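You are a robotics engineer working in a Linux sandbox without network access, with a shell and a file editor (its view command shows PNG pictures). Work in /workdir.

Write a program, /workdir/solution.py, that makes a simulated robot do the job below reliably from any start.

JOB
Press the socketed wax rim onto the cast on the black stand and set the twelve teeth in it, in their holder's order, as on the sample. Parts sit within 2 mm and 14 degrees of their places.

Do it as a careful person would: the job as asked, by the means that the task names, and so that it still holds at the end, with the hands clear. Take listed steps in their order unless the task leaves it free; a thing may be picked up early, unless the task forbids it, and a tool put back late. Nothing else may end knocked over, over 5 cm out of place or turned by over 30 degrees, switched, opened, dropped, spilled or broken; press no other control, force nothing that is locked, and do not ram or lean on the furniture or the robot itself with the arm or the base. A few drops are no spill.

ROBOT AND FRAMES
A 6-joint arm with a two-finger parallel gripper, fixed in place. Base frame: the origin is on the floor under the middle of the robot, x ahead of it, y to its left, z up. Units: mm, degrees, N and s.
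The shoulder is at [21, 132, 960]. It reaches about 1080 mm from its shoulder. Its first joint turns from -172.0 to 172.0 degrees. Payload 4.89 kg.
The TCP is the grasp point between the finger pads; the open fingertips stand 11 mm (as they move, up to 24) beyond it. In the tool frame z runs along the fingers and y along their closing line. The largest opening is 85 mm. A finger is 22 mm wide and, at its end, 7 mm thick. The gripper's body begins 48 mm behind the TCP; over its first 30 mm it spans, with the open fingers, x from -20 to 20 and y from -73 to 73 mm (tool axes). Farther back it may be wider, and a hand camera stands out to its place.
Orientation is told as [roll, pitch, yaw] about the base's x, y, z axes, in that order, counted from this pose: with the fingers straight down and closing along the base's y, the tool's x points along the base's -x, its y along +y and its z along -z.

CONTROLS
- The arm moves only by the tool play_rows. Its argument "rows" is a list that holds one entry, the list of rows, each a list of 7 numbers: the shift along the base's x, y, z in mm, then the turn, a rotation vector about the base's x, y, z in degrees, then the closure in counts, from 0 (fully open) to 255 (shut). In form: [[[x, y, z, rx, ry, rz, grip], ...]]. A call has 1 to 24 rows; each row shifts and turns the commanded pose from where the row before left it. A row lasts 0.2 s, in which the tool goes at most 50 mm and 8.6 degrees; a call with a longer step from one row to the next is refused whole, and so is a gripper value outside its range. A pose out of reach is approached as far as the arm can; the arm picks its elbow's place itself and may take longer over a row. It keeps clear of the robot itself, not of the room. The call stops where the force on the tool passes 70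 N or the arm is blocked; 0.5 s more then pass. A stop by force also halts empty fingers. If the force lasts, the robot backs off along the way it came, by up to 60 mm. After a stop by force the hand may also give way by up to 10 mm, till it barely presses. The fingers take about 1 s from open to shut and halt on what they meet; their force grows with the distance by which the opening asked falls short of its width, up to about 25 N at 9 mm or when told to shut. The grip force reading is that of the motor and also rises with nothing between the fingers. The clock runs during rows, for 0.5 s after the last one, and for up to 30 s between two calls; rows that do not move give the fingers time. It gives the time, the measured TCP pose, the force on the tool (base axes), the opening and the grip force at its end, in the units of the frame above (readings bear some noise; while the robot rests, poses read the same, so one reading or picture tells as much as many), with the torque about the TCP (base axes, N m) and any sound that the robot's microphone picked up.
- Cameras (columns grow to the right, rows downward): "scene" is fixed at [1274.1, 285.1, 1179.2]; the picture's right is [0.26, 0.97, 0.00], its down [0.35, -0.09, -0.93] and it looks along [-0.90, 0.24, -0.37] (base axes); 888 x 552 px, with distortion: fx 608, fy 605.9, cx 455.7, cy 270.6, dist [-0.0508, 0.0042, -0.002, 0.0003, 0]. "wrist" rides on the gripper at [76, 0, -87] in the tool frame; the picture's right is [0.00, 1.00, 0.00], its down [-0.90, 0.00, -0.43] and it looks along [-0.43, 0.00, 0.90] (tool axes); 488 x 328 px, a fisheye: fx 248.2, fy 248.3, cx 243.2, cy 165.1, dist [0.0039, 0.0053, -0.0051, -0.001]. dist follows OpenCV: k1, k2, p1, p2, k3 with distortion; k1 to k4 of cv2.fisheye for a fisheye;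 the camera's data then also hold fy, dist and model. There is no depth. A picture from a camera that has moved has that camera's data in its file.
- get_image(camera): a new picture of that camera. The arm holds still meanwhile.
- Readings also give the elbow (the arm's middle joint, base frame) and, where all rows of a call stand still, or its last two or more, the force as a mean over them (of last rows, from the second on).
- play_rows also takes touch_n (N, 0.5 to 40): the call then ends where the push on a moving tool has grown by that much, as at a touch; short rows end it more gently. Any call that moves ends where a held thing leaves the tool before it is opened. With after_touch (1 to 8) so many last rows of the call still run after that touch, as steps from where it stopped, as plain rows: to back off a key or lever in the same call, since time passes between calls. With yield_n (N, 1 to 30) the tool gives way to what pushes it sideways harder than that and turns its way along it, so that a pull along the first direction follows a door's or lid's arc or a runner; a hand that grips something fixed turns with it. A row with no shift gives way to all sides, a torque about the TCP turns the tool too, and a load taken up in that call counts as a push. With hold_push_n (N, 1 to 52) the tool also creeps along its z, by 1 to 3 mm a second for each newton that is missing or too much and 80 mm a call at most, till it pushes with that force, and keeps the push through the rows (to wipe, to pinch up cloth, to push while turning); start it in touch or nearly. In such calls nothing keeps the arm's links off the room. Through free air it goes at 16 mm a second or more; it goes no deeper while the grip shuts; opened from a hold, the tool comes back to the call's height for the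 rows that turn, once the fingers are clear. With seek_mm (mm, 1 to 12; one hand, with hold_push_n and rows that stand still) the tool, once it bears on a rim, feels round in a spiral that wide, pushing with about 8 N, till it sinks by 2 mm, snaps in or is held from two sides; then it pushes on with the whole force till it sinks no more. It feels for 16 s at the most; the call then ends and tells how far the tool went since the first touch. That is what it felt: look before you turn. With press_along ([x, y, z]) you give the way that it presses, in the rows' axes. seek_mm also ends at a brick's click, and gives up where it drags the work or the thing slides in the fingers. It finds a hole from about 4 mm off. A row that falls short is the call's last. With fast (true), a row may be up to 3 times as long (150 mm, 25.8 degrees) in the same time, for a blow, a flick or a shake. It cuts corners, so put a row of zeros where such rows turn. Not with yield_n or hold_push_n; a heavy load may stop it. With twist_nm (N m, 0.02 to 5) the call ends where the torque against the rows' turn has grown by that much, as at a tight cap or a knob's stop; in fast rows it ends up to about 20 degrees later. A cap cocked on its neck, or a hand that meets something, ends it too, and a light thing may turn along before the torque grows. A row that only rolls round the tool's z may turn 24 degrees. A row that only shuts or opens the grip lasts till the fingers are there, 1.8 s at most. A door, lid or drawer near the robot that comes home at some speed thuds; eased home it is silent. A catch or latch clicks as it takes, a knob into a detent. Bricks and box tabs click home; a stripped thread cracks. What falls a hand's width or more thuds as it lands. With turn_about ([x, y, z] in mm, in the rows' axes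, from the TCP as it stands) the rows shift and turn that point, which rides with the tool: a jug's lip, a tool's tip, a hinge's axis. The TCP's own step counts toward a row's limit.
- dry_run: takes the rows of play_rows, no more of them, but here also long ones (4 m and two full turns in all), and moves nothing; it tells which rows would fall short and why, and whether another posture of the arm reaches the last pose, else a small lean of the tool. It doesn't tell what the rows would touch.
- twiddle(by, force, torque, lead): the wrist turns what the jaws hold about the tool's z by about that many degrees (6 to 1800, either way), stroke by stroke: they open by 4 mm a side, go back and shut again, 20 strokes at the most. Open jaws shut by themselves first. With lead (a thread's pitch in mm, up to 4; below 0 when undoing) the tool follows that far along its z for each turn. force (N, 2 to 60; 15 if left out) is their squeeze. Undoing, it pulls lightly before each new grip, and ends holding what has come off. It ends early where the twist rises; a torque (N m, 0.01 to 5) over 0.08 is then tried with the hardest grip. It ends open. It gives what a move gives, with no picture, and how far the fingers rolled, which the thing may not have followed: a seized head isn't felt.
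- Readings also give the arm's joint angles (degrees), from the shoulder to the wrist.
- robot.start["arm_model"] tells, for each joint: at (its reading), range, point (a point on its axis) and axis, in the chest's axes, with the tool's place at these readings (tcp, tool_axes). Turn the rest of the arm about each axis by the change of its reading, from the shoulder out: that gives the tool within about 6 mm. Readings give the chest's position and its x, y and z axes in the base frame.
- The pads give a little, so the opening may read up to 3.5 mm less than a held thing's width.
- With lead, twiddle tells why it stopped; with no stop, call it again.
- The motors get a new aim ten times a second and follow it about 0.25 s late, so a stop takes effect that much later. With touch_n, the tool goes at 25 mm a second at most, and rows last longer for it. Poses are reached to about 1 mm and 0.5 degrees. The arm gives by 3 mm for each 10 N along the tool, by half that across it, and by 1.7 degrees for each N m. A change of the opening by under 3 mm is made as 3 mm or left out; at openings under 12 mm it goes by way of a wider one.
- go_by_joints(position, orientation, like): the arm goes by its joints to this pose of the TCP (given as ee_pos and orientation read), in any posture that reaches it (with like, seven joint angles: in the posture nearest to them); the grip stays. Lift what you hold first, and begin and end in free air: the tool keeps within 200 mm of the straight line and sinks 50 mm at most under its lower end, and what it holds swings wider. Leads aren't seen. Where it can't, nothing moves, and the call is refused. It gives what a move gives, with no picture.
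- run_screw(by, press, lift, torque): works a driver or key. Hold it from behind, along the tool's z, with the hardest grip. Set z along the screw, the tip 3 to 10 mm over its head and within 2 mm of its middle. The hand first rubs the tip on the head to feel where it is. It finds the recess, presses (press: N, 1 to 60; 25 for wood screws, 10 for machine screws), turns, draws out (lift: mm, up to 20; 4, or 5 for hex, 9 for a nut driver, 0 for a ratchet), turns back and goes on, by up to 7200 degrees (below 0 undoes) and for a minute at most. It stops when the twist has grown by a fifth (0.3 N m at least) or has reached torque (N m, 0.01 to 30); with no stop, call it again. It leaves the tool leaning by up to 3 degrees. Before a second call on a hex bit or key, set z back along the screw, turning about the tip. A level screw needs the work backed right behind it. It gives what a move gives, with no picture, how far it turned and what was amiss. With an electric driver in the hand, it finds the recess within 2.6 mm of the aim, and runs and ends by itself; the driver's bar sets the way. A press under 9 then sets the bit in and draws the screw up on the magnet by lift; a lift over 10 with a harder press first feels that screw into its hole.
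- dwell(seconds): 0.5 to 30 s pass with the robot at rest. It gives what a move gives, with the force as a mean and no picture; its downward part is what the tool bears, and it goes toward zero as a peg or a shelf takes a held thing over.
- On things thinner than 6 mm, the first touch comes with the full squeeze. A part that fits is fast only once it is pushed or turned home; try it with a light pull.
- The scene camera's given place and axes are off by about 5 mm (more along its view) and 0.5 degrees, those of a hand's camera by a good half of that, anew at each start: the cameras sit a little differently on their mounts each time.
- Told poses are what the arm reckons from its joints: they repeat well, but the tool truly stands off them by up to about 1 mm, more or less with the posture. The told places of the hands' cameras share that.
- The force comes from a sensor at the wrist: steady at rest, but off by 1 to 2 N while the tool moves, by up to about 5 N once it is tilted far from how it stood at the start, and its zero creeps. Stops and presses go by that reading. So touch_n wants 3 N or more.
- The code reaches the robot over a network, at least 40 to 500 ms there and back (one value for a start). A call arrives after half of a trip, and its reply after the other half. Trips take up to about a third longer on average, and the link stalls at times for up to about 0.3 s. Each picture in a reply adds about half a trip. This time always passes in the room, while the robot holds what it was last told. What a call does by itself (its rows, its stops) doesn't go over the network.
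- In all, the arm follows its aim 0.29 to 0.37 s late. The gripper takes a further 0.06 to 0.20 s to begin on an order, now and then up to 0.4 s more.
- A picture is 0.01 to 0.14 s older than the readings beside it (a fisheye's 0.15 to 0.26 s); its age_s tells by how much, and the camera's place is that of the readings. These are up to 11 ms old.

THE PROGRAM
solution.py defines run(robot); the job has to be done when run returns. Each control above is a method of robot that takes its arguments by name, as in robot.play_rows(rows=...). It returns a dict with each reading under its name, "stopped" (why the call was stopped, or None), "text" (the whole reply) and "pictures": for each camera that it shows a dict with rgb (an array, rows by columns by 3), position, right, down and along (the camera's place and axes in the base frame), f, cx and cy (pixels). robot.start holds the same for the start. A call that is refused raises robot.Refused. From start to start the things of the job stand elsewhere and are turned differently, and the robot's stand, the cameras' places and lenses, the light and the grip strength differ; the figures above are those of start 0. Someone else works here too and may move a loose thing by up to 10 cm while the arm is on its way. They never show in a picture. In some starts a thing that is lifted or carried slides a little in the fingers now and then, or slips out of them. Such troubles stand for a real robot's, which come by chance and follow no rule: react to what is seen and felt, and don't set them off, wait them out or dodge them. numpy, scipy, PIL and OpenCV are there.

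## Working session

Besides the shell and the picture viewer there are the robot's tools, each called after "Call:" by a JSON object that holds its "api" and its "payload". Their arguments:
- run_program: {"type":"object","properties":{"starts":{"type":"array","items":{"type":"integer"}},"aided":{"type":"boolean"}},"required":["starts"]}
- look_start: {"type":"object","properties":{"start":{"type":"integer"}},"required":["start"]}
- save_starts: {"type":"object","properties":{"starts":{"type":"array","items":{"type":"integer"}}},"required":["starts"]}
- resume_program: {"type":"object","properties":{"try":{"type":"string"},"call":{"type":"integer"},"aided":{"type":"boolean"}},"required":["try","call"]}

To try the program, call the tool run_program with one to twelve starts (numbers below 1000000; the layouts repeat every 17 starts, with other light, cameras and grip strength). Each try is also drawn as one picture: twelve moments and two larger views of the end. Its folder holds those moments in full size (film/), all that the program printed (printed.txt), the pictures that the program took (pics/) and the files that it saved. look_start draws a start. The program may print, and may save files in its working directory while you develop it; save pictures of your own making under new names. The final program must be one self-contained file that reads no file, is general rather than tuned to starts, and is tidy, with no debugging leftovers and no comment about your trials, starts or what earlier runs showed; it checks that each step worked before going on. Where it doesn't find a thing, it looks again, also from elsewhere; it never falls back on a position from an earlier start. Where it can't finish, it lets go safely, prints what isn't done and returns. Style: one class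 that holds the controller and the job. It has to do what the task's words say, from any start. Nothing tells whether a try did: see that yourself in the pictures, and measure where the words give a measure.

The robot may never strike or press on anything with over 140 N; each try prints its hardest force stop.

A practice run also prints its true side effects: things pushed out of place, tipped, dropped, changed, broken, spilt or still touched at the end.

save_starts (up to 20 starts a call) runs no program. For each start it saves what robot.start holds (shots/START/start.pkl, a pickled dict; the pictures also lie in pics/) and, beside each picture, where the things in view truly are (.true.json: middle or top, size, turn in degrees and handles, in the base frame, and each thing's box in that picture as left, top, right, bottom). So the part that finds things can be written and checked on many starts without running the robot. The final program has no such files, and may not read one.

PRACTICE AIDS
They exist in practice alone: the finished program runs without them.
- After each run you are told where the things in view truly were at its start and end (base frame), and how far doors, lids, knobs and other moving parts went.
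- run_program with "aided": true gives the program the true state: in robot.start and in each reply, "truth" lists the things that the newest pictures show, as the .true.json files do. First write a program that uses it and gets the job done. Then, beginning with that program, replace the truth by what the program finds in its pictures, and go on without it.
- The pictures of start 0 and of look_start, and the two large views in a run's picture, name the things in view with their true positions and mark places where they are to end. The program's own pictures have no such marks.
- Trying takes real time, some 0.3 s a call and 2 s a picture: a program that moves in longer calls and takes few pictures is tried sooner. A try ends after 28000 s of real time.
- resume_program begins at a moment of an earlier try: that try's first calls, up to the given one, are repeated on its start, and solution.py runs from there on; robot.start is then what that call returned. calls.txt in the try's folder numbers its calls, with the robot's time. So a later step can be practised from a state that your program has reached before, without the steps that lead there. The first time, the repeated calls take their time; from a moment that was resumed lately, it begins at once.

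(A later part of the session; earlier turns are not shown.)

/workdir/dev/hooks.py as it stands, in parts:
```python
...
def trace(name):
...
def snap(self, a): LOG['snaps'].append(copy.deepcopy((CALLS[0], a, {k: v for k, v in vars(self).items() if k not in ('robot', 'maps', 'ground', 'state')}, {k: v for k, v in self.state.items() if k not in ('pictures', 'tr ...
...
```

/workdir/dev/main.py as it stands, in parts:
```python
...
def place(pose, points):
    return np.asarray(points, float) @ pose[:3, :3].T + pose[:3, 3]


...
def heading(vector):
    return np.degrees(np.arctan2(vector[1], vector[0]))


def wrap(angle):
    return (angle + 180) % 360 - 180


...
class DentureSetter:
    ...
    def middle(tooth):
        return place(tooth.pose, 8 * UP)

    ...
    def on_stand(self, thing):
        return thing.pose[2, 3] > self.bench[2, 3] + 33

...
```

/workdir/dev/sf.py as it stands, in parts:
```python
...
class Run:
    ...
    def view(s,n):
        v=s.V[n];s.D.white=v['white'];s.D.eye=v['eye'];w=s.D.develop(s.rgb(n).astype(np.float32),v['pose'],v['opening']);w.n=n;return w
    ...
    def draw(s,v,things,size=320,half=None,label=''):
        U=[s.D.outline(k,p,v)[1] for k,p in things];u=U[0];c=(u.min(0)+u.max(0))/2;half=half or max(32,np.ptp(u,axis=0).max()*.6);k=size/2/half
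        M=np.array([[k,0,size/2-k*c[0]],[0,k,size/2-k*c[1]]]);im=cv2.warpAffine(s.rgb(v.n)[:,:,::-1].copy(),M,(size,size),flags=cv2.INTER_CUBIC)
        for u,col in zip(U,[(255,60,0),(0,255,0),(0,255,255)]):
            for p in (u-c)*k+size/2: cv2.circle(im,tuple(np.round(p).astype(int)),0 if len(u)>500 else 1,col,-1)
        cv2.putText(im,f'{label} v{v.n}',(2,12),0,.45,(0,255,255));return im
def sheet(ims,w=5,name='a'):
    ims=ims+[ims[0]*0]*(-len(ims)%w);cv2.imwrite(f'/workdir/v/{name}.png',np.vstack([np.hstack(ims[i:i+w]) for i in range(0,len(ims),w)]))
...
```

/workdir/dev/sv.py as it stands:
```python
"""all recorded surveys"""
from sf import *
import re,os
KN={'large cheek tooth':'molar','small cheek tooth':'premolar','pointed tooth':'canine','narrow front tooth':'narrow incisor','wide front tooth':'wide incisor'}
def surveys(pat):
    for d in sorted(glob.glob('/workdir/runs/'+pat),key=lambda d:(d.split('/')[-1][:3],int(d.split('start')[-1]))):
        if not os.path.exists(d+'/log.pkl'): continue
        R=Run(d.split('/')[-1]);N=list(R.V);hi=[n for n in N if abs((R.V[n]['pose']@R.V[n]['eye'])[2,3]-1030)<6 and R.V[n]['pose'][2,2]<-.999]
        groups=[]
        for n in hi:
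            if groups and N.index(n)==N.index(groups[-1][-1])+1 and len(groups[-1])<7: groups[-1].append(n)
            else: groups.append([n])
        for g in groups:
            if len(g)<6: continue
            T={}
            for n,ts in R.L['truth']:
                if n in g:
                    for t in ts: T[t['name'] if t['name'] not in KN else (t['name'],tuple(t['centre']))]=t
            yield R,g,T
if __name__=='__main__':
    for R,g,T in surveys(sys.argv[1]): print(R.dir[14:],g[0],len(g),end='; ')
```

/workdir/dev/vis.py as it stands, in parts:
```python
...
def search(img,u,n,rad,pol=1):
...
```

Call:
{"api": "run_program", "payload": {"starts": [1,12,15,2], "aided": true}}

```text
start 1: the program ran to its end; ended at 898 s after 461 calls; force stops 0; side effects: none; picture: runs/027_start1/film.png
truly, at the start (base frame, mm): cast stand middle [536.0, 386.0, 809.0], turned 53.0 degrees; large cheek tooth middle [556.0, 544.0, 795.0], turned 2.0 degrees; small cheek tooth middle [539.0, 485.0, 787.0], turned -60.0 degrees; small cheek tooth middle [377.0, 514.0, 787.0], turned 16.0 degrees; pointed tooth middle [403.0, 548.0, 788.0], turned -131.0 degrees; wide front tooth middle [708.0, 367.0, 783.0], turned -104.0 degrees; wide front tooth middle [440.0, 640.0, 788.0], turned -118.0 degrees; pointed tooth middle [439.0, 429.0, 788.0], turned 147.0 degrees; small cheek tooth middle [533.0, 520.0, 787.0], turned 137.0 degrees; small cheek tooth middle [563.0, 463.0, 787.0], turned 119.0 degrees; large cheek tooth middle [752.0, 408.0, 787.0], turned 26.0 degrees; socketed wax rim middle [466.0, 507.0, 788.0], turned 128.0 degrees; tall snuffing thimble middle [559.0, 686.0, 797.0], turned -45.0 degrees; hot rim plate middle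 [533.0, 768.0, 789.0], turned -42.0 degrees; tooth holder middle [615.0, 516.0, 786.0], turned -45.0 degrees
truly, at the end (base frame, mm): cast stand middle [536.0, 386.0, 809.0], turned 53.0 degrees; large cheek tooth middle [556.0, 544.0, 795.0], turned 2.0 degrees; small cheek tooth middle [539.0, 485.0, 787.0], turned -60.0 degrees; pointed tooth middle [403.0, 548.0, 788.0], turned -131.0 degrees; narrow front tooth middle [461.0, 517.0, 783.0], turned 73.0 degrees; wide front tooth middle [749.0, 338.0, 783.0], turned -126.0 degrees; wide front tooth middle [440.0, 640.0, 788.0], turned -118.0 degrees; pointed tooth middle [439.0, 429.0, 788.0], turned 147.0 degrees; small cheek tooth middle [527.0, 390.0, 835.0], turned 7.0 degrees; small cheek tooth middle [563.0, 463.0, 787.0], turned 119.0 degrees; large cheek tooth middle [540.0, 413.0, 847.0], turned -46.0 degrees; socketed wax rim middle [538.0, 385.0, 838.0], turned 53.0 degrees; sample denture middle [640.0, 329.0, 803.0], turned -49.0 degrees; tooth holder middle [615.0, 516.0, 786.0], turned -45.0 degrees; sponge middle [675.0, 605.0, 796.0]; kitchen scale tare button middle [837.0, 441.0, 799.0], slid to -0.0 (shut 0.0, open 2.0)
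truly, parts that move: kitchen scale tare button slides from 0 (shut) to 2 (open) mm: -0 at the start, -0 to -0 on the way, -0 at the end; curing box door turns from 0 (shut) to 115 (open) degrees: 0 at the start, 0 to 0 on the way, 0 at the end
Trouble: there is no room to grip the premolar.
Trouble: there is no room to grip the premolar.
Trouble: there is no room to grip the premolar.
Trouble: there is no room to grip the premolar.
Trouble: there is no room to grip the premolar.
Trouble: there is no room to grip the premolar.
Trouble: there is no room to grip the premolar.
Traceback (most recent call last):
  File "solution.py", line 1693, in run
    try: D.run()
         ~~~~~^^
  File "solution.py", line 1617, in run
    self.attempt(self.set_tooth, index)
    ~~~~~~~~~~~~^^^^^^^^^^^^^^^^^^^^^^^
  File "solution.py", line 1579, in attempt
    self.take_stock(shift)
    ~~~~~~~~~~~~~~~^^^^^^^
  File "solution.py", line 1702, in take_stock
    if self.nstock > MAXT[0] + 1 or CALLS[0] > 1500: raise KeyError('dev abort')
                                                     ^^^^^^^^^^^^^^^^^^^^^^^^^^^
KeyError: 'dev abort'
calls 461 clock 897.6 cpu 57

start 12: the program ran to its end; ended at 1103 s after 498 calls; force stops 0; side effects: none; picture: runs/027_start12/film.png
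truly, at the start (base frame, mm): cast stand middle [480.0, 408.0, 809.0], turned -42.0 degrees; large cheek tooth middle [340.0, 460.0, 787.0], turned 122.0 degrees; small cheek tooth middle [412.0, 375.0, 787.0], turned -155.0 degrees; small cheek tooth middle [360.0, 534.0, 787.0], turned 157.0 degrees; pointed tooth middle [388.0, 655.0, 788.0], turned 153.0 degrees; narrow front tooth middle [530.0, 373.0, 783.0], turned -118.0 degrees; wide front tooth middle [319.0, 488.0, 788.0], turned -21.0 degrees; wide front tooth middle [377.0, 606.0, 788.0], turned -105.0 degrees; narrow front tooth middle [343.0, 586.0, 787.0], turned -175.0 degrees; pointed tooth middle [459.0, 652.0, 788.0], turned 57.0 degrees; small cheek tooth middle [479.0, 311.0, 787.0], turned -94.0 degrees; small cheek tooth middle [566.0, 428.0, 787.0], turned 118.0 degrees; large cheek tooth middle [453.0, 517.0, 787.0], turned 75.0 degrees; socketed wax rim middle [395.0, 484.0, 788.0], turned -47.0 degrees
truly, at the end (base frame, mm): cast stand middle [480.0, 408.0, 809.0], turned -42.0 degrees; large cheek tooth middle [340.0, 460.0, 787.0], turned 122.0 degrees; small cheek tooth middle [480.0, 410.0, 838.0], turned -151.0 degrees; small cheek tooth middle [360.0, 534.0, 787.0], turned 157.0 degrees; pointed tooth middle [388.0, 655.0, 788.0], turned 153.0 degrees; narrow front tooth middle [507.0, 333.0, 783.0], turned -112.0 degrees; wide front tooth middle [319.0, 488.0, 788.0], turned -21.0 degrees; wide front tooth middle [377.0, 606.0, 788.0], turned -105.0 degrees; narrow front tooth middle [343.0, 586.0, 787.0], turned -175.0 degrees; pointed tooth middle [459.0, 652.0, 788.0], turned 57.0 degrees; small cheek tooth middle [479.0, 311.0, 787.0], turned -94.0 degrees; small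 cheek tooth middle [566.0, 428.0, 787.0], turned 118.0 degrees; large cheek tooth middle [506.0, 402.0, 847.0], turned -142.0 degrees; socketed wax rim middle [478.0, 407.0, 838.0], turned -42.0 degrees; tooth holder middle [580.0, 481.0, 786.0], turned -45.0 degrees; sample denture middle [605.0, 293.0, 803.0], turned -49.0 degrees
truly, parts that move: kitchen scale tare button slides from 0 (shut) to 2 (open) mm: -0 at the start, -0 to -0 on the way, -0 at the end
Trouble: the rim could not be measured.
Trouble: there is no room to grip the premolar.
Trouble: there is no room to grip the premolar.
Trouble: there is no room to grip the premolar.
Trouble: there is no room to grip the premolar.
Trouble: there is no room to grip the premolar.
Trouble: there is no room to grip the premolar.
Traceback (most recent call last):
  File "solution.py", line 1693, in run
    try: D.run()
         ~~~~~^^
  File "solution.py", line 1617, in run
    self.attempt(self.set_tooth, index)
    ~~~~~~~~~~~~^^^^^^^^^^^^^^^^^^^^^^^
  File "solution.py", line 1579, in attempt
    self.take_stock(shift)
    ~~~~~~~~~~~~~~~^^^^^^^
  File "solution.py", line 1702, in take_stock
    if self.nstock > MAXT[0] + 1 or CALLS[0] > 1500: raise KeyError('dev abort')
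                                                     ^^^^^^^^^^^^^^^^^^^^^^^^^^^
KeyError: 'dev abort'
calls 498 clock 1102.3 cpu 58

start 15: the program ran to its end; ended at 916 s after 457 calls; force stops 0; side effects: none; picture: runs/027_start15/film.png
truly, at the start (base frame, mm): cast stand middle [485.0, 494.0, 809.0], turned 43.0 degrees; large cheek tooth middle [532.0, 346.0, 787.0], turned -142.0 degrees; small cheek tooth middle [495.0, 707.0, 787.0], turned 113.0 degrees; small cheek tooth middle [517.0, 419.0, 787.0], turned 128.0 degrees; pointed tooth middle [499.0, 388.0, 788.0], turned -116.0 degrees; narrow front tooth middle [737.0, 341.0, 783.0], turned 68.0 degrees; wide front tooth middle [786.0, 393.0, 788.0], turned -61.0 degrees; wide front tooth middle [533.0, 438.0, 788.0], turned -113.0 degrees; narrow front tooth middle [723.0, 387.0, 787.0], turned 162.0 degrees; pointed tooth middle [441.0, 596.0, 788.0], turned 68.0 degrees; small cheek tooth middle [441.0, 656.0, 787.0], turned -94.0 degrees; small cheek tooth middle [587.0, 413.0, 787.0], turned 56.0 degrees; large cheek tooth middle [564.0, 469.0, 787.0], turned -135.0 degrees; socketed wax rim middle [347.0, 579.0, 788.0], turned 179.0 degrees; tooth holder middle [615.0, 516.0, 786.0], turned -45.0 degrees; tall snuffing thimble middle [559.0, 686.0, 797.0], turned -45.0 degrees
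truly, at the end (base frame, mm): cast stand middle [485.0, 494.0, 809.0], turned 43.0 degrees; large cheek tooth middle [532.0, 346.0, 787.0], turned -142.0 degrees; small cheek tooth middle [495.0, 707.0, 787.0], turned 113.0 degrees; small cheek tooth middle [517.0, 419.0, 787.0], turned 128.0 degrees; pointed tooth middle [499.0, 388.0, 788.0], turned -116.0 degrees; narrow front tooth middle [739.0, 294.0, 783.0], turned 85.0 degrees; wide front tooth middle [786.0, 393.0, 788.0], turned -61.0 degrees; wide front tooth middle [533.0, 438.0, 788.0], turned -113.0 degrees; narrow front tooth middle [723.0, 387.0, 787.0], turned 162.0 degrees; small cheek tooth middle [441.0, 656.0, 787.0], turned -94.0 degrees; small cheek tooth middle [483.0, 501.0, 835.0], turned -72.0 degrees; large cheek tooth middle [494.0, 519.0, 847.0], turned 120.0 degrees; socketed wax rim middle [487.0, 492.0, 838.0], turned 41.0 degrees; tooth holder middle [615.0, 516.0, 786.0], turned -45.0 degrees; sample denture middle [640.0, 329.0, 803.0], turned -49.0 degrees; sponge middle [675.0, 605.0, 796.0]
truly, parts that move: kitchen scale tare button slides from 0 (shut) to 2 (open) mm: -0 at the start, -0 to -0 on the way, -0 at the end
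Trouble: there is no room to grip the premolar.
Trouble: there is no room to grip the premolar.
Trouble: there is no room to grip the premolar.
Trouble: there is no room to grip the premolar.
Trouble: there is no room to grip the premolar.
Trouble: there is no room to grip the premolar.
Trouble: there is no room to grip the premolar.
Traceback (most recent call last):
  File "solution.py", line 1693, in run
    try: D.run()
         ~~~~~^^
  File "solution.py", line 1617, in run
    self.attempt(self.set_tooth, index)
    ~~~~~~~~~~~~^^^^^^^^^^^^^^^^^^^^^^^
  File "solution.py", line 1579, in attempt
    self.take_stock(shift)
    ~~~~~~~~~~~~~~~^^^^^^^
  File "solution.py", line 1702, in take_stock
    if self.nstock > MAXT[0] + 1 or CALLS[0] > 1500: raise KeyError('dev abort')
                                                     ^^^^^^^^^^^^^^^^^^^^^^^^^^^
KeyError: 'dev abort'
calls 457 clock 915.5 cpu 59

start 2: the program ran to its end; ended at 2282 s after 1300 calls; force stops 0; side effects: none; picture: runs/027_start2/film.png
truly, at the start (base frame, mm): cast stand middle [626.0, 423.0, 809.0], turned -148.0 degrees; large cheek tooth middle [746.0, 387.0, 787.0], turned 8.0 degrees; small cheek tooth middle [632.0, 560.0, 787.0], turned -170.0 degrees; small cheek tooth middle [784.0, 309.0, 787.0], turned -76.0 degrees; pointed tooth middle [945.0, 298.0, 788.0], turned 124.0 degrees; narrow front tooth middle [580.0, 367.0, 783.0], turned 69.0 degrees; wide front tooth middle [719.0, 303.0, 788.0], turned 130.0 degrees; wide front tooth middle [664.0, 345.0, 788.0], turned 165.0 degrees; narrow front tooth middle [766.0, 360.0, 787.0], turned 97.0 degrees; pointed tooth middle [688.0, 299.0, 788.0], turned 41.0 degrees; small cheek tooth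 middle [666.0, 556.0, 787.0], turned -110.0 degrees; small cheek tooth middle [733.0, 257.0, 787.0], turned -150.0 degrees; large cheek tooth middle [698.0, 365.0, 787.0], turned 10.0 degrees; socketed wax rim middle [558.0, 544.0, 788.0], turned 127.0 degrees
truly, at the end (base frame, mm): cast stand middle [626.0, 423.0, 809.0], turned -148.0 degrees; large cheek tooth middle [613.0, 400.0, 847.0], turned -69.0 degrees; small cheek tooth middle [628.0, 423.0, 838.0], turned 106.0 degrees; pointed tooth middle [945.0, 298.0, 788.0], turned 124.0 degrees; narrow front tooth middle [626.0, 343.0, 783.0], turned 64.0 degrees; wide front tooth middle [719.0, 303.0, 788.0], turned 130.0 degrees; wide front tooth middle [664.0, 345.0, 788.0], turned 165.0 degrees; narrow front tooth middle [766.0, 360.0, 787.0], turned 97.0 degrees; pointed tooth middle [688.0, 299.0, 788.0], turned 41.0 degrees; small cheek tooth middle [666.0, 556.0, 787.0], turned -110.0 degrees; small cheek tooth middle [609.0, 414.0, 848.0], turned 110.0 degrees; large cheek tooth middle [698.0, 365.0, 787.0], turned 10.0 degrees; socketed wax rim middle [625.0, 425.0, 838.0], turned -148.0 degrees; tooth holder middle [792.0, 410.0, 786.0], turned -45.0 degrees; tall snuffing thimble middle [735.0, 580.0, 797.0], turned -45.0 degrees; hot rim plate middle [710.0, 662.0, 789.0], turned -42.0 degrees
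truly, parts that move: kitchen scale tare button slides from 0 (shut) to 2 (open) mm: -0 at the start, -0 to -0 on the way, -0 at the end
Trouble: the premolar was not gripped as planned.
Trouble: the premolar was not gripped as planned.
Trouble: the premolar was not gripped as planned.
Trouble: the premolar was not gripped as planned.
Trouble: the premolar was not gripped as planned.
Trouble: the premolar was not gripped as planned.
Trouble: the premolar was not gripped as planned.
Traceback (most recent call last):
  File "solution.py", line 1693, in run
    try: D.run()
         ~~~~~^^
  File "solution.py", line 1617, in run
    self.attempt(self.set_tooth, index)
    ~~~~~~~~~~~~^^^^^^^^^^^^^^^^^^^^^^^
  File "solution.py", line 1579, in attempt
    self.take_stock(shift)
    ~~~~~~~~~~~~~~~^^^^^^^
  File "solution.py", line 1702, in take_stock
    if self.nstock > MAXT[0] + 1 or CALLS[0] > 1500: raise KeyError('dev abort')
                                                     ^^^^^^^^^^^^^^^^^^^^^^^^^^^
KeyError: 'dev abort'
calls 1300 clock 2281.6 cpu 101
```

```bash
cd /workdir/dev && cat > t17.py <<'E'
from sv import *
ims=[]
for s in (1,12,15,2):
    R=Run(f'027_start{s}');lines=open(R.dir+'/trace.txt').read().splitlines()
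    k=[i for i,l in enumerate(lines) if 'PRACTICE' in l][0];n0=int(lines[k][:4])
    rec=[(l,m) for l,m in zip(lines[k:],lines[k+1:]) if 'recognise' in l and re.search(r' 8[2-5]\d\.?\d* *\]$',l)][0]
    print(rec[1][:190]);N=list(map(int,re.findall(r'v(\d+)',rec[0])))
    i=[j for j,q in enumerate(R.L['snaps']) if q[0]>=N[-1] and q[1][0]=='choose'][0];R.snap(i);D=R.D;t=[t for t in D.loose if D.on_stand(t)][0]
    tr=[x for n,ts in R.L['truth'] if n in N for x in ts if KN.get(x['name'])=='premolar' and x['centre'][2]>820][0]
    print(s,i,'in rim frame',place(inv(D.rim.pose),D.middle(t)),'truth',place(inv(D.rim.pose),tr['centre']),tr['tilt'],tr['foot_top_z'])
    ims+=[R.draw(R.view(n),[(t.kind,t.pose)],half=95) for n in N[:3]]
sheet(ims[0::3]+ims[1::3]+ims[2::3],4)
E
python t17.py; grep -E ' take | !! |PRACT' ../runs/027_start2/trace.txt | awk '!(/!!/ && prev~/!!/){print} {prev=$0}' | cut -c1-170 | head -30
```

```text
 308     -> ()
1 6 in rim frame [ -3.12   9.97 -10.91] truth [-2.24  8.7  -9.94] 80 [830.0, 839.0]
 355     -> ()
12 7 in rim frame [-1.52  0.43 -5.5 ] truth [-0.97 -0.11 -7.5 ] 0 [832.0, 845.0]
 256     -> ()
15 6 in rim frame [  3.38   7.84 -10.47] truth [  3.26   6.44 -10.65] 80 [830.0, 839.0]
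 272     -> ()
  36   take <rim [555.72 541.8  795.45] yaw 127.3 tilt 0.0> <grasp [534.64 554.48 814.76] yaw 25.5 tilt 0.0 op 20.0 cost 0.0>
 216  take <molar [745.64 387.33 780.57] yaw 7.9 tilt 0.2> <grasp [737.39 386.21 810.07] yaw -172.1 tilt 0.0 op 17.8 cost 0.0>
 247  take <premolar [783.63 308.97 780.79] yaw -76.2 tilt 0.1> <grasp [785.61 300.92 810.29] yaw -76.2 tilt 0.0 op 16.3 cost 0.0>
 260  PRACTICE RELEASE (0, 0, 3)
 387  take <premolar [631.25 559.65 780.5 ] yaw -171.0 tilt 0.2> <grasp [623.05 558.39 810.  ] yaw -171.0 tilt 0.0 op 16.3 cost 0.0>
 555  take <premolar [732.27 257.16 780.74] yaw 29.3 tilt 0.2> <grasp [725.02 253.13 810.24] yaw -150.7 tilt 0.0 op 16.3 cost 0.0>
 691  take <premolar [613.02 408.57 847.71] yaw 149.7 tilt 82.8> <grasp [599.43 429.   867.23] yaw 123.6 tilt 62.0 op 16.3 cost 2.7>
 702   !! the premolar was not gripped as planned
 860  take <premolar [612.72 408.59 847.82] yaw 127.8 tilt 82.1> <grasp [599.83 429.45 867.3 ] yaw 121.7 tilt 62.0 op 16.3 cost 5.0>
 869   !! the premolar was not gripped as planned
1011  take <premolar [612.46 408.37 847.54] yaw 141.0 tilt 82.4> <grasp [601.36 427.63 868.74] yaw 119.9 tilt 56.0 op 16.3 cost 7.2>
1022   !! the premolar was not gripped as planned
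1141  take <premolar [612.48 408.26 847.56] yaw 130.8 tilt 82.2> <grasp [600.48 429.65 867.27] yaw 119.3 tilt 62.0 op 16.3 cost 10.6>
1149   !! the premolar was not gripped as planned
1177  take <premolar [612.29 408.24 847.6 ] yaw 139.6 tilt 82.7> <grasp [601.71 427.79 868.92] yaw 118.4 tilt 56.0 op 16.3 cost 12.5>
1186   !! the premolar was not gripped as planned
1235  take <premolar [612.04 408.05 847.49] yaw 128.9 tilt 81.9> <grasp [603.19 425.73 870.46] yaw 116.6 tilt 50.0 op 16.3 cost 12.8>
1247   !! the premolar was not gripped as planned
1290  take <premolar [611.81 407.94 847.79] yaw 128.9 tilt 82.9> <grasp [601.18 430.05 867.45] yaw 115.7 tilt 62.0 op 16.3 cost 17.6>
1300   !! the premolar was not gripped as plannedTraceback (most recent call last):
  File "/workdir/dev/t17.py", line 8, in <module>
    i=[j for j,q in enumerate(R.L['snaps']) if q[0]>=N[-1] and q[1][0]=='choose'][0];R.snap(i);D=R.D;t=[t for t in D.loose if D.on_stand(t)][0]
                                                                                                       ~~~~~~~~~~~~~~~~~~~~~~~~~~~~~~~~~~~~~^^^
IndexError: list index out of range
```

View /workdir/v/a.png

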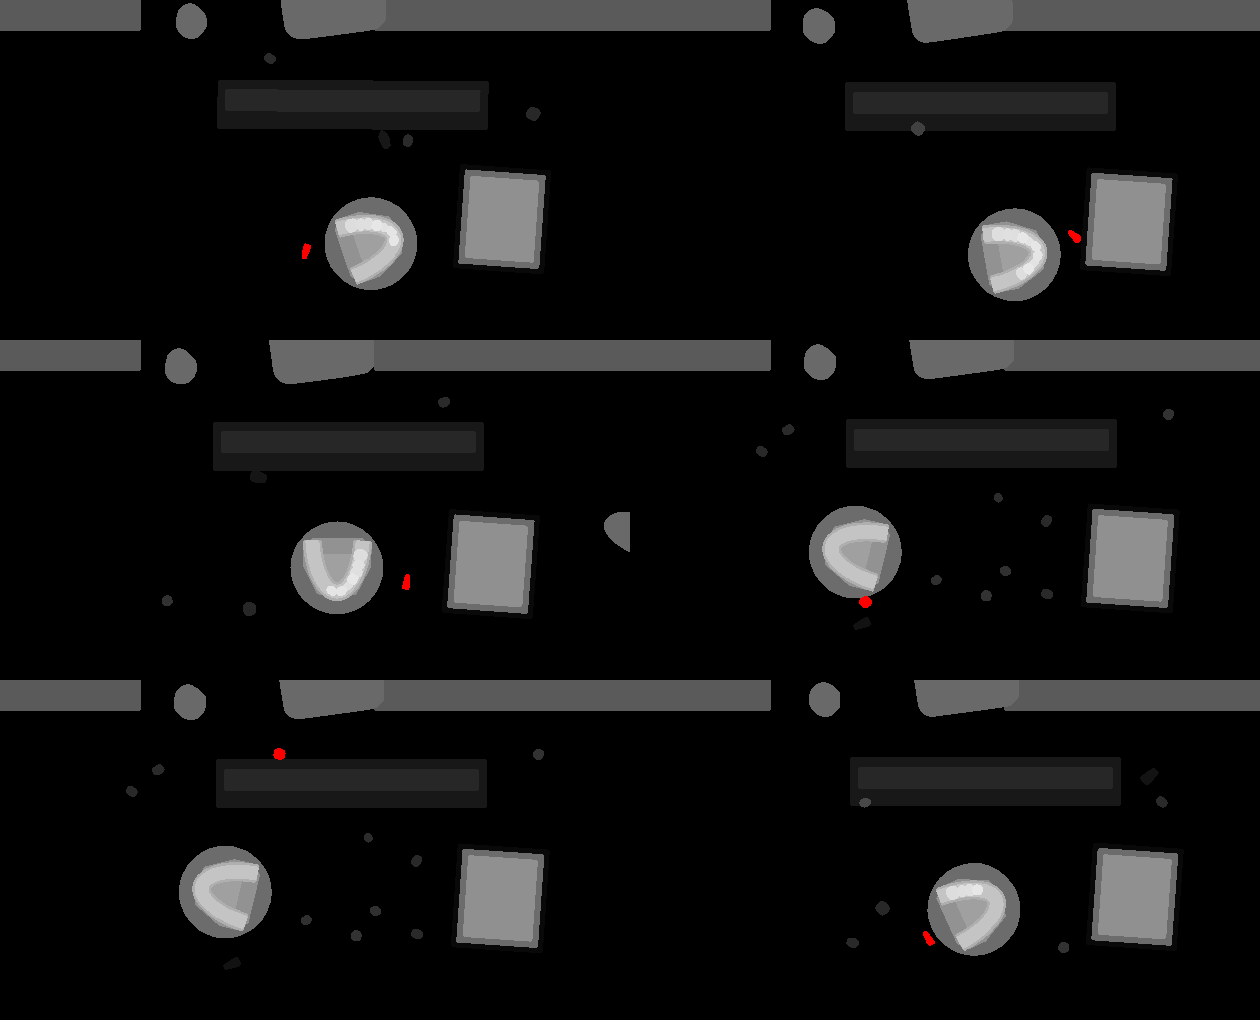

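```bash
cd /workdir/dev && awk '$1>=260 && $1<=703' ../runs/027_start2/trace.txt | grep -vE 'recognise|-> \(\)|inspect <None .* 7[789][0-9.]* *\] yaw|-> True|let_go' | cut -c1-175 | head -70
```

```text
 260   -> False
 260  PRACTICE RELEASE (0, 0, 3)
 261     ~   [623.9, 430.3, 878.5] F [-1.0, 0.0, 0.3] w 17.6 0.0
 262  check_socket 1
 266   fit#24 <rim [626.28 422.62 845.75] yaw -148.1 tilt 0.0> (v264,v266) misfit 0.19 d [-0.02  0.01  0.01] [-0.  0.  0.] 
 266   fit#25 <premolar [608.9  408.98 842.43] yaw -74.7 tilt 1.6> (v264,v266) misfit 0.80 d [-0.8   0.24  1.46] [ 0.1 -1.6 -0.9] 
 266  sort_teeth
 266   inspect <None [609.71 408.74 840.94] yaw 0.0 tilt 0.0>
 288   inspect <None [627.21 422.84 832.32] yaw 0.0 tilt 0.0>
 297     -> (<premolar [626.88 422.76 831.87] yaw -73.5 tilt 0.3 m=0.53>,<premolar [635.46 423.63 838.23] yaw -81.5 tilt 72.8 m=0.59>)
 299     -> (<premolar [626.93 422.77 831.9 ] yaw -74.0 tilt 0.6 m=0.50>,<premolar [634.01 418.76 838.52] yaw 157.4 tilt 71.0 m=0.60>)
 302     -> (<premolar [626.92 422.6  831.89] yaw -71.2 tilt 0.2 m=0.49>,<premolar [635.38 424.13 838.19] yaw -77.6 tilt 71.6 m=0.60>)
 305     -> (<premolar [626.81 422.71 831.95] yaw -72.5 tilt 0.7 m=0.47>,<premolar [635.28 424.04 838.23] yaw -77.4 tilt 72.1 m=0.60>)
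 341   inspect <None [626.79 422.9  831.77] yaw 0.0 tilt 0.0>
 350     -> (<premolar [626.79 422.64 831.84] yaw -68.6 tilt 0.4 m=0.47>,<premolar [635.05 425.63 838.55] yaw -68.2 tilt 73.6 m=0.57>)
 352     -> (<premolar [626.85 422.66 831.81] yaw -69.4 tilt 0.4 m=0.52>,<premolar [631.31 415.42 839.07] yaw 115.3 tilt 73.5 m=0.59>)
 355     -> (<premolar [626.85 422.67 831.77] yaw -70.4 tilt 0.5 m=0.47>,<premolar [635.58 424.76 839.26] yaw -75.3 tilt 78.1 m=0.60>)
 358     -> (<premolar [626.74 422.83 831.93] yaw -71.4 tilt 1.0 m=0.48>,<premolar [635.39 424.56 838.88] yaw -76.1 tilt 75.7 m=0.61>)
 387  choose 1
 387   -> <plan <premolar [631.25 559.65 780.5 ] yaw -171.0 tilt 0.2> cost 0.0 goal [21.41  3.03 -4.8 ] yaw -105.6 tilt 0.0>
 387  take <premolar [631.25 559.65 780.5 ] yaw -171.0 tilt 0.2> <grasp [623.05 558.39 810.  ] yaw -171.0 tilt 0.0 op 16.3 cost 0.0>
 390   confirm <premolar [631.25 559.65 780.5 ] yaw -171.0 tilt 0.2> (3,3,0.02,0.05,0.05,0.50)
 391    fit#26 <premolar [631.3  559.67 780.5 ] yaw -171.0 tilt 0.2> (v391) misfit 0.16 d [ 0.04  0.02 -0.  ] [-0.  0. -0.] 
 396   feel_down 1.80
 397    -> False
 398     ~   [623.1, 557.8, 810.0] F [-1.6, -0.6, 0.1] w 9.2 18.5
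 400   fit#27 <premolar [631.34 558.99 800.17] yaw -171.0 tilt 0.3> (v400) misfit 0.34 d [ 0.14  0.01 -0.14] [0.1 0.2 0. ] 
 400   fit#28 <premolar [630.79 558.94 799.57] yaw -171.0 tilt 2.8> (v400) misfit 0.31 d [-0.4  -0.03 -0.74] [-0.5  2.7  0. ] 
 400  insert [21.41  3.03 -4.8 ] yaw -105.6 tilt 0.0
 403   line_up [21.41  3.03  2.  ] yaw -105.6 tilt 0.0
 404    fit#29 <premolar [609.7  408.69 860.27] yaw 106.3 tilt 0.7> (v404) misfit 0.50 d [-0.01 -0.   -0.04] [ 0.2 -0.4  0. ] 
 404    fit#30 <premolar [609.81 408.87 860.12] yaw 106.4 tilt 6.0> (v404) misfit 0.46 d [ 0.09  0.18 -0.18] [-5.9 -1.5  0.1] 
 404    fit#31 <rim [626.72 422.73 845.75] yaw -148.1 tilt 0.0> (v404) misfit 0.19 d [0.44 0.11 0.  ] [-0. -0.  0.] 
 406    fit#32 <rim [626.91 422.39 845.76] yaw -148.1 tilt 0.0> (v406) misfit 0.19 d [ 0.19 -0.34  0.  ] [-0. -0.  0.] 
 408    fit#33 <rim [626.87 422.33 845.76] yaw -148.2 tilt 0.0> (v408) misfit 0.19 d [-0.04 -0.06  0.  ] [ 0. -0. -0.] 
 408   feel_down 9.95 0.70
 409      ~ stopped in row 7: the force on the tool changed by as much a  [607.3, 416.5, 874.4] F [-1.2, -0.9, 1.0] w 9.2 18.6
 410   line_up [21.41  3.03  2.  ] yaw -105.6 tilt 0.0
 411    fit#34 <rim [626.88 422.32 845.76] yaw -148.1 tilt 0.0> (v411) misfit 0.19 d [ 0.01 -0.01  0.  ] [-0.   0.   0.1] 
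 411   feel_down 9.25 0.70
 412      ~ stopped in row 7: the force on the tool changed by as much a  [607.3, 416.5, 874.2] F [-1.6, -1.6, 0.0] w 9.2 18.4
 413   line_up [21.28  2.55  2.  ] yaw -105.6 tilt 0.0
 414    fit#35 <rim [626.54 422.32 845.76] yaw -148.1 tilt 0.0> (v414) misfit 0.17 d [-0.33 -0.    0.  ] [-0. -0. -0.] 
 416    fit#36 <rim [626.66 422.35 845.76] yaw -148.1 tilt 0.0> (v416) misfit 0.18 d [0.12 0.03 0.  ] [-0.  0.  0.] 
 416   feel_down 9.07 0.70
 417      ~ stopped in row 7: the force on the tool changed by as much a  [608.0, 416.6, 875.0] F [-1.2, -1.3, 0.1] w 9.2 18.7
 418   line_up [21.54  3.51  2.  ] yaw -105.6 tilt 0.0
 419    fit#37 <rim [626.69 422.5  845.76] yaw -148.2 tilt 0.0> (v419) misfit 0.18 d [0.02 0.15 0.  ] [ 0.  -0.  -0.1] 
 421    fit#38 <rim [626.46 422.83 845.76] yaw -148.3 tilt 0.0> (v421) misfit 0.21 d [-0.22  0.33  0.  ] [ 0. -0. -0.] 
 423    fit#39 <rim [626.4  422.75 845.76] yaw -148.2 tilt 0.0> (v423) misfit 0.20 d [-0.07 -0.08  0.  ] [ 0. -0.  0.] 
 425    fit#40 <rim [626.38 422.56 845.77] yaw -148.2 tilt 0.0> (v425) misfit 0.22 d [-0.02 -0.18  0.  ] [-0.  -0.   0.1] 
 425   feel_down 8.91 0.70
 426      ~ stopped in row 8: the force on the tool changed by as much a  [606.8, 416.0, 874.3] F [-1.7, -0.4, 0.3] w 9.2 19.0
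 427   put_aside
 427    set_down [596.52 527.15 780.24] yaw 106.2 tilt 0.0
 429     feel_down 22
 430        ~ stopped in row 16: the force on the tool changed by as much   [594.2, 535.1, 809.2] F [-1.1, -0.7, 0.9] w 9.2 18.8
 431        ~   [594.2, 535.1, 809.2] F [-1.7, -0.7, 0.3] w 14.8 0.1
 432  check_socket 1
 437   fit#41 <rim [626.29 422.39 845.77] yaw -148.1 tilt 0.0> (v435,v437) misfit 0.18 d [-0.09 -0.17  0.  ] [-0.   0.   0.1] 
 437   fit#42 <premolar [607.85 407.59 843.07] yaw -75.5 tilt 0.2> (v435,v437) misfit 0.71 d [-1.87 -0.9   2.09] [ 0.2  0.  -1.8] 
 437  sort_teeth
 447     -> (<premolar [596.97 527.28 780.51] yaw -58.0 tilt 0.1 m=0.12>,<canine [597.18 527.43 780.14] yaw 119.7 tilt 0.2 m=0.59>)
 447   inspect <None [609.79 408.7  840.97] yaw 0.0 tilt 0.0>
 470   inspect <None [627.18 422.8  831.77] yaw 0.0 tilt 0.0>
 479     -> (<premolar [626.96 422.35 831.93] yaw 112.8 tilt 0.8 m=0.47>,<premolar [627.02 423.1  832.14] yaw 57.1 tilt 0.6 m=0.62>)
 481     -> (<premolar [626.85 422.51 831.97] yaw -64.0 tilt 0.5 m=0.48>,<premolar [626.88 423.07 832.04] yaw 65.8 tilt 0.3 m=0.59>)
 483     -> (<premolar [626.9  422.45 831.94] yaw -69.5 tilt 0.5 m=0.45>,<premolar [626.99 422.7  833.07] yaw -18.4 tilt 0.6 m=0.62>)
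 487     -> (<premolar [626.92 422.48 831.87] yaw -69.6 tilt 0.5 m=0.47>,<premolar [627.07 422.76 832.99] yaw -19.4 tilt 0.8 m=0.62>)
 501   inspect <None [626.95 422.62 831.96] yaw 0.0 tilt 0.0>
```

```bash
cd /workdir/dev && awk '$1>=555 && $1<=610' ../runs/027_start2/trace.txt | grep -vE 'recognise|-> \(\)|inspect <None .* 7[789][0-9.]* *\] yaw|-> True|fit#.*<rim' | cut -c1-170 | head -36;  awk '$1>=691 && $1<=702' ../runs/027_start2/trace.txt | cut -c1-170 | tail -12; cat > t17.py <<'E'
from sv import *
R=Run('027_start2');D=R.D
for n,ts in R.L['truth']:
    if 398<n<428 or 562<n<600 or 694<n<703:
        P=R.V[n]['pose']
        print(n,[(place(inv(P),x['centre']).round(1),x['yaw'],x['tilt'],x['foot_top_z']) for x in ts if KN.get(x['name'])=='premolar' and norm(place(inv(P),x['centre'])-(8,0,22))<(16 if n<690 else 60)],round(heading(P[:3,0])))
E
python t17.py
```

```text
 555  choose 1
 555   -> <plan <premolar [732.27 257.16 780.74] yaw 29.3 tilt 0.2> cost 0.0 goal [21.41  3.03 -4.8 ] yaw 74.4 tilt 0.0>
 555  take <premolar [732.27 257.16 780.74] yaw 29.3 tilt 0.2> <grasp [725.02 253.13 810.24] yaw -150.7 tilt 0.0 op 16.3 cost 0.0>
 558   confirm <premolar [732.27 257.16 780.74] yaw 29.3 tilt 0.2> (3,3,0.02,0.05,0.05,0.50)
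 559    fit#43 <premolar [732.34 257.23 780.74] yaw 29.3 tilt 0.2> (v559) misfit 0.11 d [ 0.07  0.07 -0.  ] [ 0.  0. -0.] 
 562   feel_down 2.06
 563    -> False
 564     ~   [725.1, 253.7, 810.4] F [-1.3, -1.5, 0.8] w 9.2 18.9
 566   fit#44 <premolar [731.96 257.55 800.63] yaw 29.3 tilt 0.3> (v566) misfit 0.50 d [ 0.13  0.05 -0.11] [0.5 0.3 0. ] 
 566   fit#45 <premolar [731.64 257.49 799.79] yaw 29.3 tilt 2.8> (v566) misfit 0.38 d [-0.18 -0.01 -0.94] [-1.5  2.3 -0. ] 
 566  insert [21.41  3.03 -4.8 ] yaw 74.4 tilt 0.0
 570   line_up [21.41  3.03  2.  ] yaw 74.4 tilt 0.0
 571    fit#46 <premolar [610.27 408.68 861.19] yaw -73.7 tilt 1.6> (v571) misfit 0.80 d [0.38 0.37 0.14] [-0.5  1.2 -0. ] 
 571    fit#47 <premolar [609.55 409.96 862.6 ] yaw -73.5 tilt 9.5> (v571) misfit 0.68 d [-0.33  1.64  1.55] [-9.1 -2.5  0.1] 
 577   feel_down 9.41 0.70
 578      ~ stopped in row 15: the force on the tool changed by as much   [607.2, 416.0, 869.7] F [-1.2, -1.2, 1.3] w 8.4 20.7
 578   let_go
 579      ~   [607.2, 416.0, 869.7] F [-1.3, -1.1, 0.7] w 12.0 0.1
 580  check_socket 1
 585   fit#53 <premolar [609.53 409.94 838.98] yaw -74.4 tilt 5.3> (v583,v585) misfit 0.67 d [-0.17  1.35 -2.02] [-4.2 -3.2 -0.6] 
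 585  sort_teeth
 585   inspect <None [610.14 408.8  840.98] yaw 0.0 tilt 0.0>
 592     -> (<premolar [613.02 408.57 847.71] yaw 149.7 tilt 82.8 m=0.19>,<premolar [616.77 414.4  847.2 ] yaw -101.0 tilt 76.6 m=0.56>)
 606   inspect <None [626.89 422.42 832.23] yaw 0.0 tilt 0.0>
 691  take <premolar [613.02 408.57 847.71] yaw 149.7 tilt 82.8> <grasp [599.43 429.   867.23] yaw 123.6 tilt 62.0 op 16.3 cost 2.7>
 693   confirm <premolar [613.02 408.57 847.71] yaw 149.7 tilt 82.8> (3,3,0.02,0.05,0.05,0.50)
 694    fit#54 <premolar [613.09 408.75 847.71] yaw 149.6 tilt 82.8> (v694) misfit 0.15 d [0.07 0.18 0.  ] [-0.  -0.  -0.1] 
 698   feel_down 6.08
 699      ~ stopped in row 8: the force on the tool changed by as much a  [600.1, 429.5, 864.0] F [0.5, -0.7, -1.1] w 16.4 0.4
 699    -> True
 700     ~   [600.2, 429.1, 864.9] F [-0.4, -2.0, 1.4] w 13.2 17.5
 700   let_go
 701      ~   [600.3, 429.3, 863.8] F [1.1, -0.2, -2.0] w 17.2 0.0
 702   !! the premolar was not gripped as planned
 702  !! the premolar was not gripped as planned
 702 take_stock 0
400 [(array([ 8.3, -0.1, 22.8]), -170.0, 0, [800.0, 814.0])] 9
404 [(array([ 8.3, -0.4, 22.8]), 124.0, 2, [860.0, 874.0])] -74
406 [(array([ 7.8, -0.1, 22.7]), 124.0, 1, [848.0, 862.0])] -74
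408 [(array([ 8. , -0.1, 22.9]), 124.0, 2, [848.0, 863.0])] -74
411 [(array([ 8. , -0.1, 22.2]), 123.0, 2, [848.0, 862.0])] -74
414 [(array([ 8.1, -0.4, 22.1]), 123.0, 2, [848.0, 862.0])] -74
416 [(array([ 8.2, -0.3, 22. ]), 123.0, 2, [848.0, 862.0])] -74
419 [(array([ 8.5, -0.3, 22.8]), 123.0, 2, [848.0, 862.0])] -74
421 [(array([ 8.6, -0.2, 22.8]), 123.0, 2, [847.0, 862.0])] -74
423 [(array([ 8.8, -0.3, 22.7]), 123.0, 3, [847.0, 862.0])] -74
425 [(array([ 8.8, -0.2, 22.8]), 123.0, 3, [847.0, 862.0])] -74
566 [(array([ 7.9,  0.4, 23.4]), -150.0, 0, [800.0, 814.0])] 29
571 [] -74
573 [] -74
575 [] -74
577 [] -74
583 [] -90
585 [] -150
587 [] -150
590 [] 150
592 [] 90
594 [] -135
596 [] -135
598 [] -135
```

```bash
cd /workdir/dev && cat > t18.py <<'E'
import glob,re,numpy as np
rows=[]
for d in sorted(glob.glob('/workdir/runs/02[12567]*')+glob.glob('/workdir/runs/02[89]*')+glob.glob('/workdir/runs/03*')):
    try: txt=open(d+'/trace.txt').read()
    except: continue
    for blk in re.split(r'\n(?= *\d+ +take <)',txt)[1:]:
        if ' insert ' not in blk or 'PRACTICE' in blk or ' line_up' not in blk: continue
        kind=re.match(r' *(\d+) +take <([a-z ]+) ',blk);a,b=blk.split(' insert ',1);b,*c=re.split(r'check_socket|take_stock',b,1)
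        m0=[float(x) for x in re.findall(r'misfit ([\d.]+)',a)][-2:];w0=float(re.findall(r' w ([\d.]+)',a)[-1])
        m1=[float(x) for x in re.findall(r'fit#\d+ <(?!rim).*misfit ([\d.]+)',b)][:2];w=re.findall(r' w ([\d.]+)',b)
        ms=re.findall(r'fit#\d+ <(?!rim).*misfit ([\d.]+)',c[0]) if c else []
        if len(m1)==2 and w: rows.append((d[14:],kind[1],kind[2][:6],m0,m1,round(float(w[0])-w0,1),b.count(' line_up'),float(ms[0]) if ms else 1))
good=[r for r in rows if r[6]==1 and r[7]<.5];print(len(rows),len(good))
print('good: min-misfit pct',np.percentile([min(r[4]) for r in good],(50,90,97,99,100)),'rise',np.percentile([min(r[4])-min(r[3]) for r in good],(50,90,97,99,100)),'dw',np.percentile([abs(r[5]) for r in good],(50,90,97,99,100)))
for r in rows:
    if r not in good or min(r[4])>.6 or abs(r[5])>.35: print(r in good,*r)
E
python t18.py
```

```text
359 309
good: min-misfit pct [0.39 0.55 1.   1.   1.  ] rise [0.04   0.21   0.4376 0.5784 0.66  ] dw [0.    0.    0.    0.276 0.8  ]
False 021_start0 179 molar [0.33, 0.33] [0.37, 0.36] 0.0 2 0.18
False 021_start0 867 molar [0.36, 0.34] [0.29, 0.29] 0.0 2 0.16
False 021_start1 253 premol [0.49, 0.37] [0.39, 0.39] 0.0 2 0.13
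False 021_start10 257 premol [0.35, 0.32] [1.0, 1.0] 0.0 2 0.16
False 021_start10 308 narrow [0.46, 0.44] [0.46, 0.45] 0.0 2 0.17
True 021_start4 333 premol [0.37, 0.36] [1.0, 1.0] 0.0 1 0.11
False 022_start14 614 molar [0.22, 0.22] [0.51, 0.43] 0.0 3 0.19
False 022_start2 204 molar [0.39, 0.36] [0.56, 0.49] 0.0 2 0.16
False 022_start2 235 premol [0.42, 0.38] [0.49, 0.43] 0.0 8 1
False 022_start2 726 wide i [0.57, 0.49] [0.3, 0.29] 0.0 7 0.09
False 022_start4 273 premol [0.4, 0.38] [0.29, 0.24] 0.0 2 0.1
True 022_start4 550 narrow [0.5, 0.5] [0.67, 0.63] 0.0 1 0.11
True 022_start4 574 wide i [0.49, 0.41] [0.61, 0.62] 0.0 1 0.12
False 022_start5 367 canine [0.31, 0.32] [0.4, 0.39] 0.0 4 0.19
True 022_start8 244 premol [0.56, 0.57] [1.0, 1.0] 0.0 1 0.16
True 022_start8 268 canine [0.63, 0.59] [1.0, 1.0] 0.0 1 0.11
False 022_start8 292 narrow [0.44, 0.39] [0.68, 0.57] 0.0 3 0.22
False 022_start8 330 wide i [0.54, 0.51] [0.56, 0.63] 0.0 2 0.14
True 022_start8 412 narrow [0.5, 0.34] [0.62, 0.63] 0.0 1 0.12
False 025_start12 233 molar [0.54, 0.56] [0.44, 0.45] 0.0 2 0.18
True 025_start12 294 premol [0.61, 0.57] [1.0, 1.0] 0.0 1 0.12
False 025_start13 315 narrow [0.58, 0.47] [0.63, 0.52] 0.0 2 0.07
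False 025_start13 388 wide i [0.43, 0.42] [0.56, 0.56] 0.0 2 0.19
False 025_start13 480 narrow [0.42, 0.35] [0.64, 0.6] 0.0 2 0.07
False 025_start13 516 canine [0.29, 0.28] [0.42, 0.41] 0.0 4 0.85
False 025_start13 576 canine [0.42, 0.43] [0.38, 0.36] 0.0 3 0.16
False 025_start13 718 premol [0.36, 0.28] [0.48, 0.39] 0.0 4 0.8
False 025_start15 398 narrow [0.35, 0.33] [0.48, 0.41] 0.0 2 0.12
False 025_start15 484 wide i [0.5, 0.47] [0.41, 0.5] 0.0 2 0.16
False 025_start15 617 premol [0.31, 0.27] [0.49, 0.37] 0.0 2 0.14
False 025_start15 670 molar [0.29, 0.27] [0.42, 0.36] -0.5 4 0.83
True 025_start16 241 premol [0.5, 0.45] [1.0, 1.0] 0.0 1 0.1
True 025_start16 271 canine [0.38, 0.34] [1.0, 1.0] 0.0 1 0.07
False 025_start2 205 molar [0.42, 0.39] [0.53, 0.46] -0.4 4 0.75
False 025_start2 527 wide i [0.41, 0.39] [0.34, 0.32] 0.0 2 0.1
False 025_start4 286 premol [0.39, 0.38] [0.54, 0.5] 0.0 2 0.16
True 025_start7 251 premol [0.5, 0.5] [1.0, 1.0] 0.0 1 0.1
True 025_start7 349 narrow [0.55, 0.46] [0.67, 0.52] -0.4 1 0.15
False 025_start7 384 wide i [0.4, 0.37] [0.59, 0.47] 0.0 4 0.82
False 025_start7 447 wide i [0.4, 0.3] [0.49, 0.44] 0.0 2 0.14
False 025_start7 501 wide i [0.44, 0.41] [0.44, 0.47] 0.0 3 0.19
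True 025_start7 590 narrow [0.49, 0.46] [0.41, 0.4] -0.4 1 0.13
False 025_start7 683 canine [0.39, 0.34] [0.54, 0.37] 0.0 3 0.23
False 025_start7 769 molar [0.44, 0.4] [0.51, 0.43] -0.4 4 0.83
True 026_start29 319 premol [0.48, 0.44] [1.0, 1.0] 0.0 1 0.11
False 026_start29 371 narrow [0.54, 0.5] [0.65, 0.65] 0.0 2 0.2
False 026_start30 201 molar [0.35, 0.31] [0.35, 0.35] 0.3 4 0.86
False 026_start30 360 premol [0.49, 0.45] [0.53, 0.48] 0.0 4 0.79
False 026_start30 574 narrow [0.53, 0.39] [0.57, 0.42] 0.0 2 0.12
False 026_start30 604 wide i [0.42, 0.36] [0.56, 0.49] 0.0 2 0.14
False 026_start31 316 wide i [0.6, 0.6] [0.57, 0.59] 0.0 4 0.91
False 026_start32 478 canine [0.45, 0.44] [0.41, 0.38] 0.0 2 0.14
False 026_start32 516 premol [0.34, 0.3] [0.57, 0.37] 0.0 3 0.1
True 026_start33 267 premol [0.53, 0.5] [1.0, 1.0] 0.0 1 0.07
True 026_start33 298 canine [0.55, 0.52] [1.0, 1.0] 0.0 1 0.08
False 026_start33 353 wide i [0.55, 0.54] [0.58, 0.49] 0.0 4 0.77
True 026_start33 715 premol [0.36, 0.36] [0.7, 1.0] 0.0 1 0.09
False 026_start35 497 canine [0.41, 0.41] [0.47, 0.46] 0.0 3 0.21
False 026_start35 531 premol [0.38, 0.38] [0.66, 0.43] 0.0 3 0.2
True 026_start38 263 premol [0.4, 0.37] [1.0, 1.0] 0.0 1 0.1
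False 026_start38 289 canine [0.36, 0.34] [0.41, 0.41] 0.0 2 0.27
False 026_start38 375 wide i [0.49, 0.5] [0.52, 0.45] 0.0 2 0.17
False 026_start38 460 narrow [0.33, 0.33] [0.46, 0.45] 0.0 3 0.17
False 026_start40 311 canine [0.24, 0.24] [0.45, 0.45] 0.0 4 0.72
True 026_start40 403 narrow [0.42, 0.43] [1.0, 1.0] 0.0 1 0.14
True 026_start40 854 premol [0.44, 0.35] [0.75, 0.64] -0.8 1 0.27
False 026_start40 879 premol [0.39, 0.29] [0.49, 0.25] -0.4 4 0.74
False 027_start2 387 premol [0.34, 0.31] [0.5, 0.46] 0.0 4 0.71
False 027_start2 555 premol [0.5, 0.38] [0.8, 0.68] -0.8 1 0.67/workdir/dev/t18.py:8: DeprecationWarning: 'maxsplit' is passed as positional argument
  kind=re.match(r' *(\d+) +take <([a-z ]+) ',blk);a,b=blk.split(' insert ',1);b,*c=re.split(r'check_socket|take_stock',b,1)
```

```bash
cd /workdir/dev && cat > t19.py <<'E'
from sv import *
for name,n0 in (('026_start31',316),('026_start33',353),('025_start13',516),('025_start13',718),('026_start30',360),('026_start40',311),('025_start7',384),('026_start35',497),('026_start32',516)):
    R=Run(name);L=[l for l in open(R.dir+'/trace.txt') if l[:4].strip().isdigit() and int(l[:4])>=n0]
    a=[i for i,l in enumerate(L) if ' insert ' in l][0];b=[i for i,l in enumerate(L) if i>a and ('put_aside' in l or 'let_go' in l)][0]
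    s=[s for s in R.L['snaps'] if s[0]==n0 and s[1][0]=='take'][0];drop=s[1][2].pose[2,3]-s[1][1].pose[2,3];rim=s[2]['rim'].pose
    z=[round(float(re.search(r', ([\d.]+)\] F',l)[1])-drop-rim[2,3],1) for l in L[a:b] if '~' in l];na,nb=int(L[a][:4]),int(L[b][:4])
    out=[]
    for n,ts in R.L['truth']:
        if na<=n<=nb:
            P=R.V[n]['pose']
            out+=[np.r_[place(inv(P),x['centre'])[[0,1]],wrap(2*(x['yaw']-heading(P[:3,0])))/2,x['tilt']] for x in ts if KN.get(x['name'])==s[1][1].kind and norm(place(inv(P),x['centre'])-(0,0,22))<10.5]
    print(name,n0,s[1][1].kind,len(s[2]['seated']),'stops',np.array(z),'first',out[0].round(1),'later',np.mean(out[1:],0).round(1) if out[1:] else None)
E
python t19.py
```

```text
026_start31 316 wide incisor 5 stops [-1.4 -1.4 -1.4 -1.2] first [ 7.6 -0.8 -1.4 11. ] later [ 7.6 -0.1 -2.3 12.2]
026_start33 353 wide incisor 5 stops [-1.8 -1.6 -1.6 -1.4] first [ 8.2  0.2  0.  12. ] later [ 7.  -0.2 -0.4 12.4]
025_start13 516 canine 8 stops [-1.1 -0.3 -1.6 -0.2] first [ 8.4 -0.6  0.6  0. ] later [ 8.5 -0.   1.1  1. ]
025_start13 718 premolar 10 stops [-1.7 -1.7 -1.  -1.7] first [ 9.2 -0.1 -1.1  3. ] later [ 8.5 -0.3 -1.   3.5]
026_start30 360 premolar 2 stops [-0.3 -0.2 -0.1  0.1] first [ 7.5 -0.5 -1.   0. ] later [  7.6  -0.3 -26.9   2.5]
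026_start40 311 canine 3 stops [-1.2  0.1 -1.2  0.2] first [ 8.3 -0.2 -1.   0. ] later [ 8.1 -0.  -1.4  1.1]
025_start7 384 wide incisor 5 stops [-1.3 -1.9 -2.1 -1.6] first [ 8.1 -0.4  0.3 12. ] later [ 6.9 -0.2 -0.6 11.5]
026_start35 497 canine 8 stops [-1.  -0.9 -4.4] first [7.3 0.1 0.7 0. ] later [ 7.8 -0.   0.4  0. ]
026_start32 516 premolar 9 stops [-1.6 -2.  -5.2] first [ 9.3 -0.1  1.7  0. ] later [ 8.6 -0.1  2.3  0.8]
```

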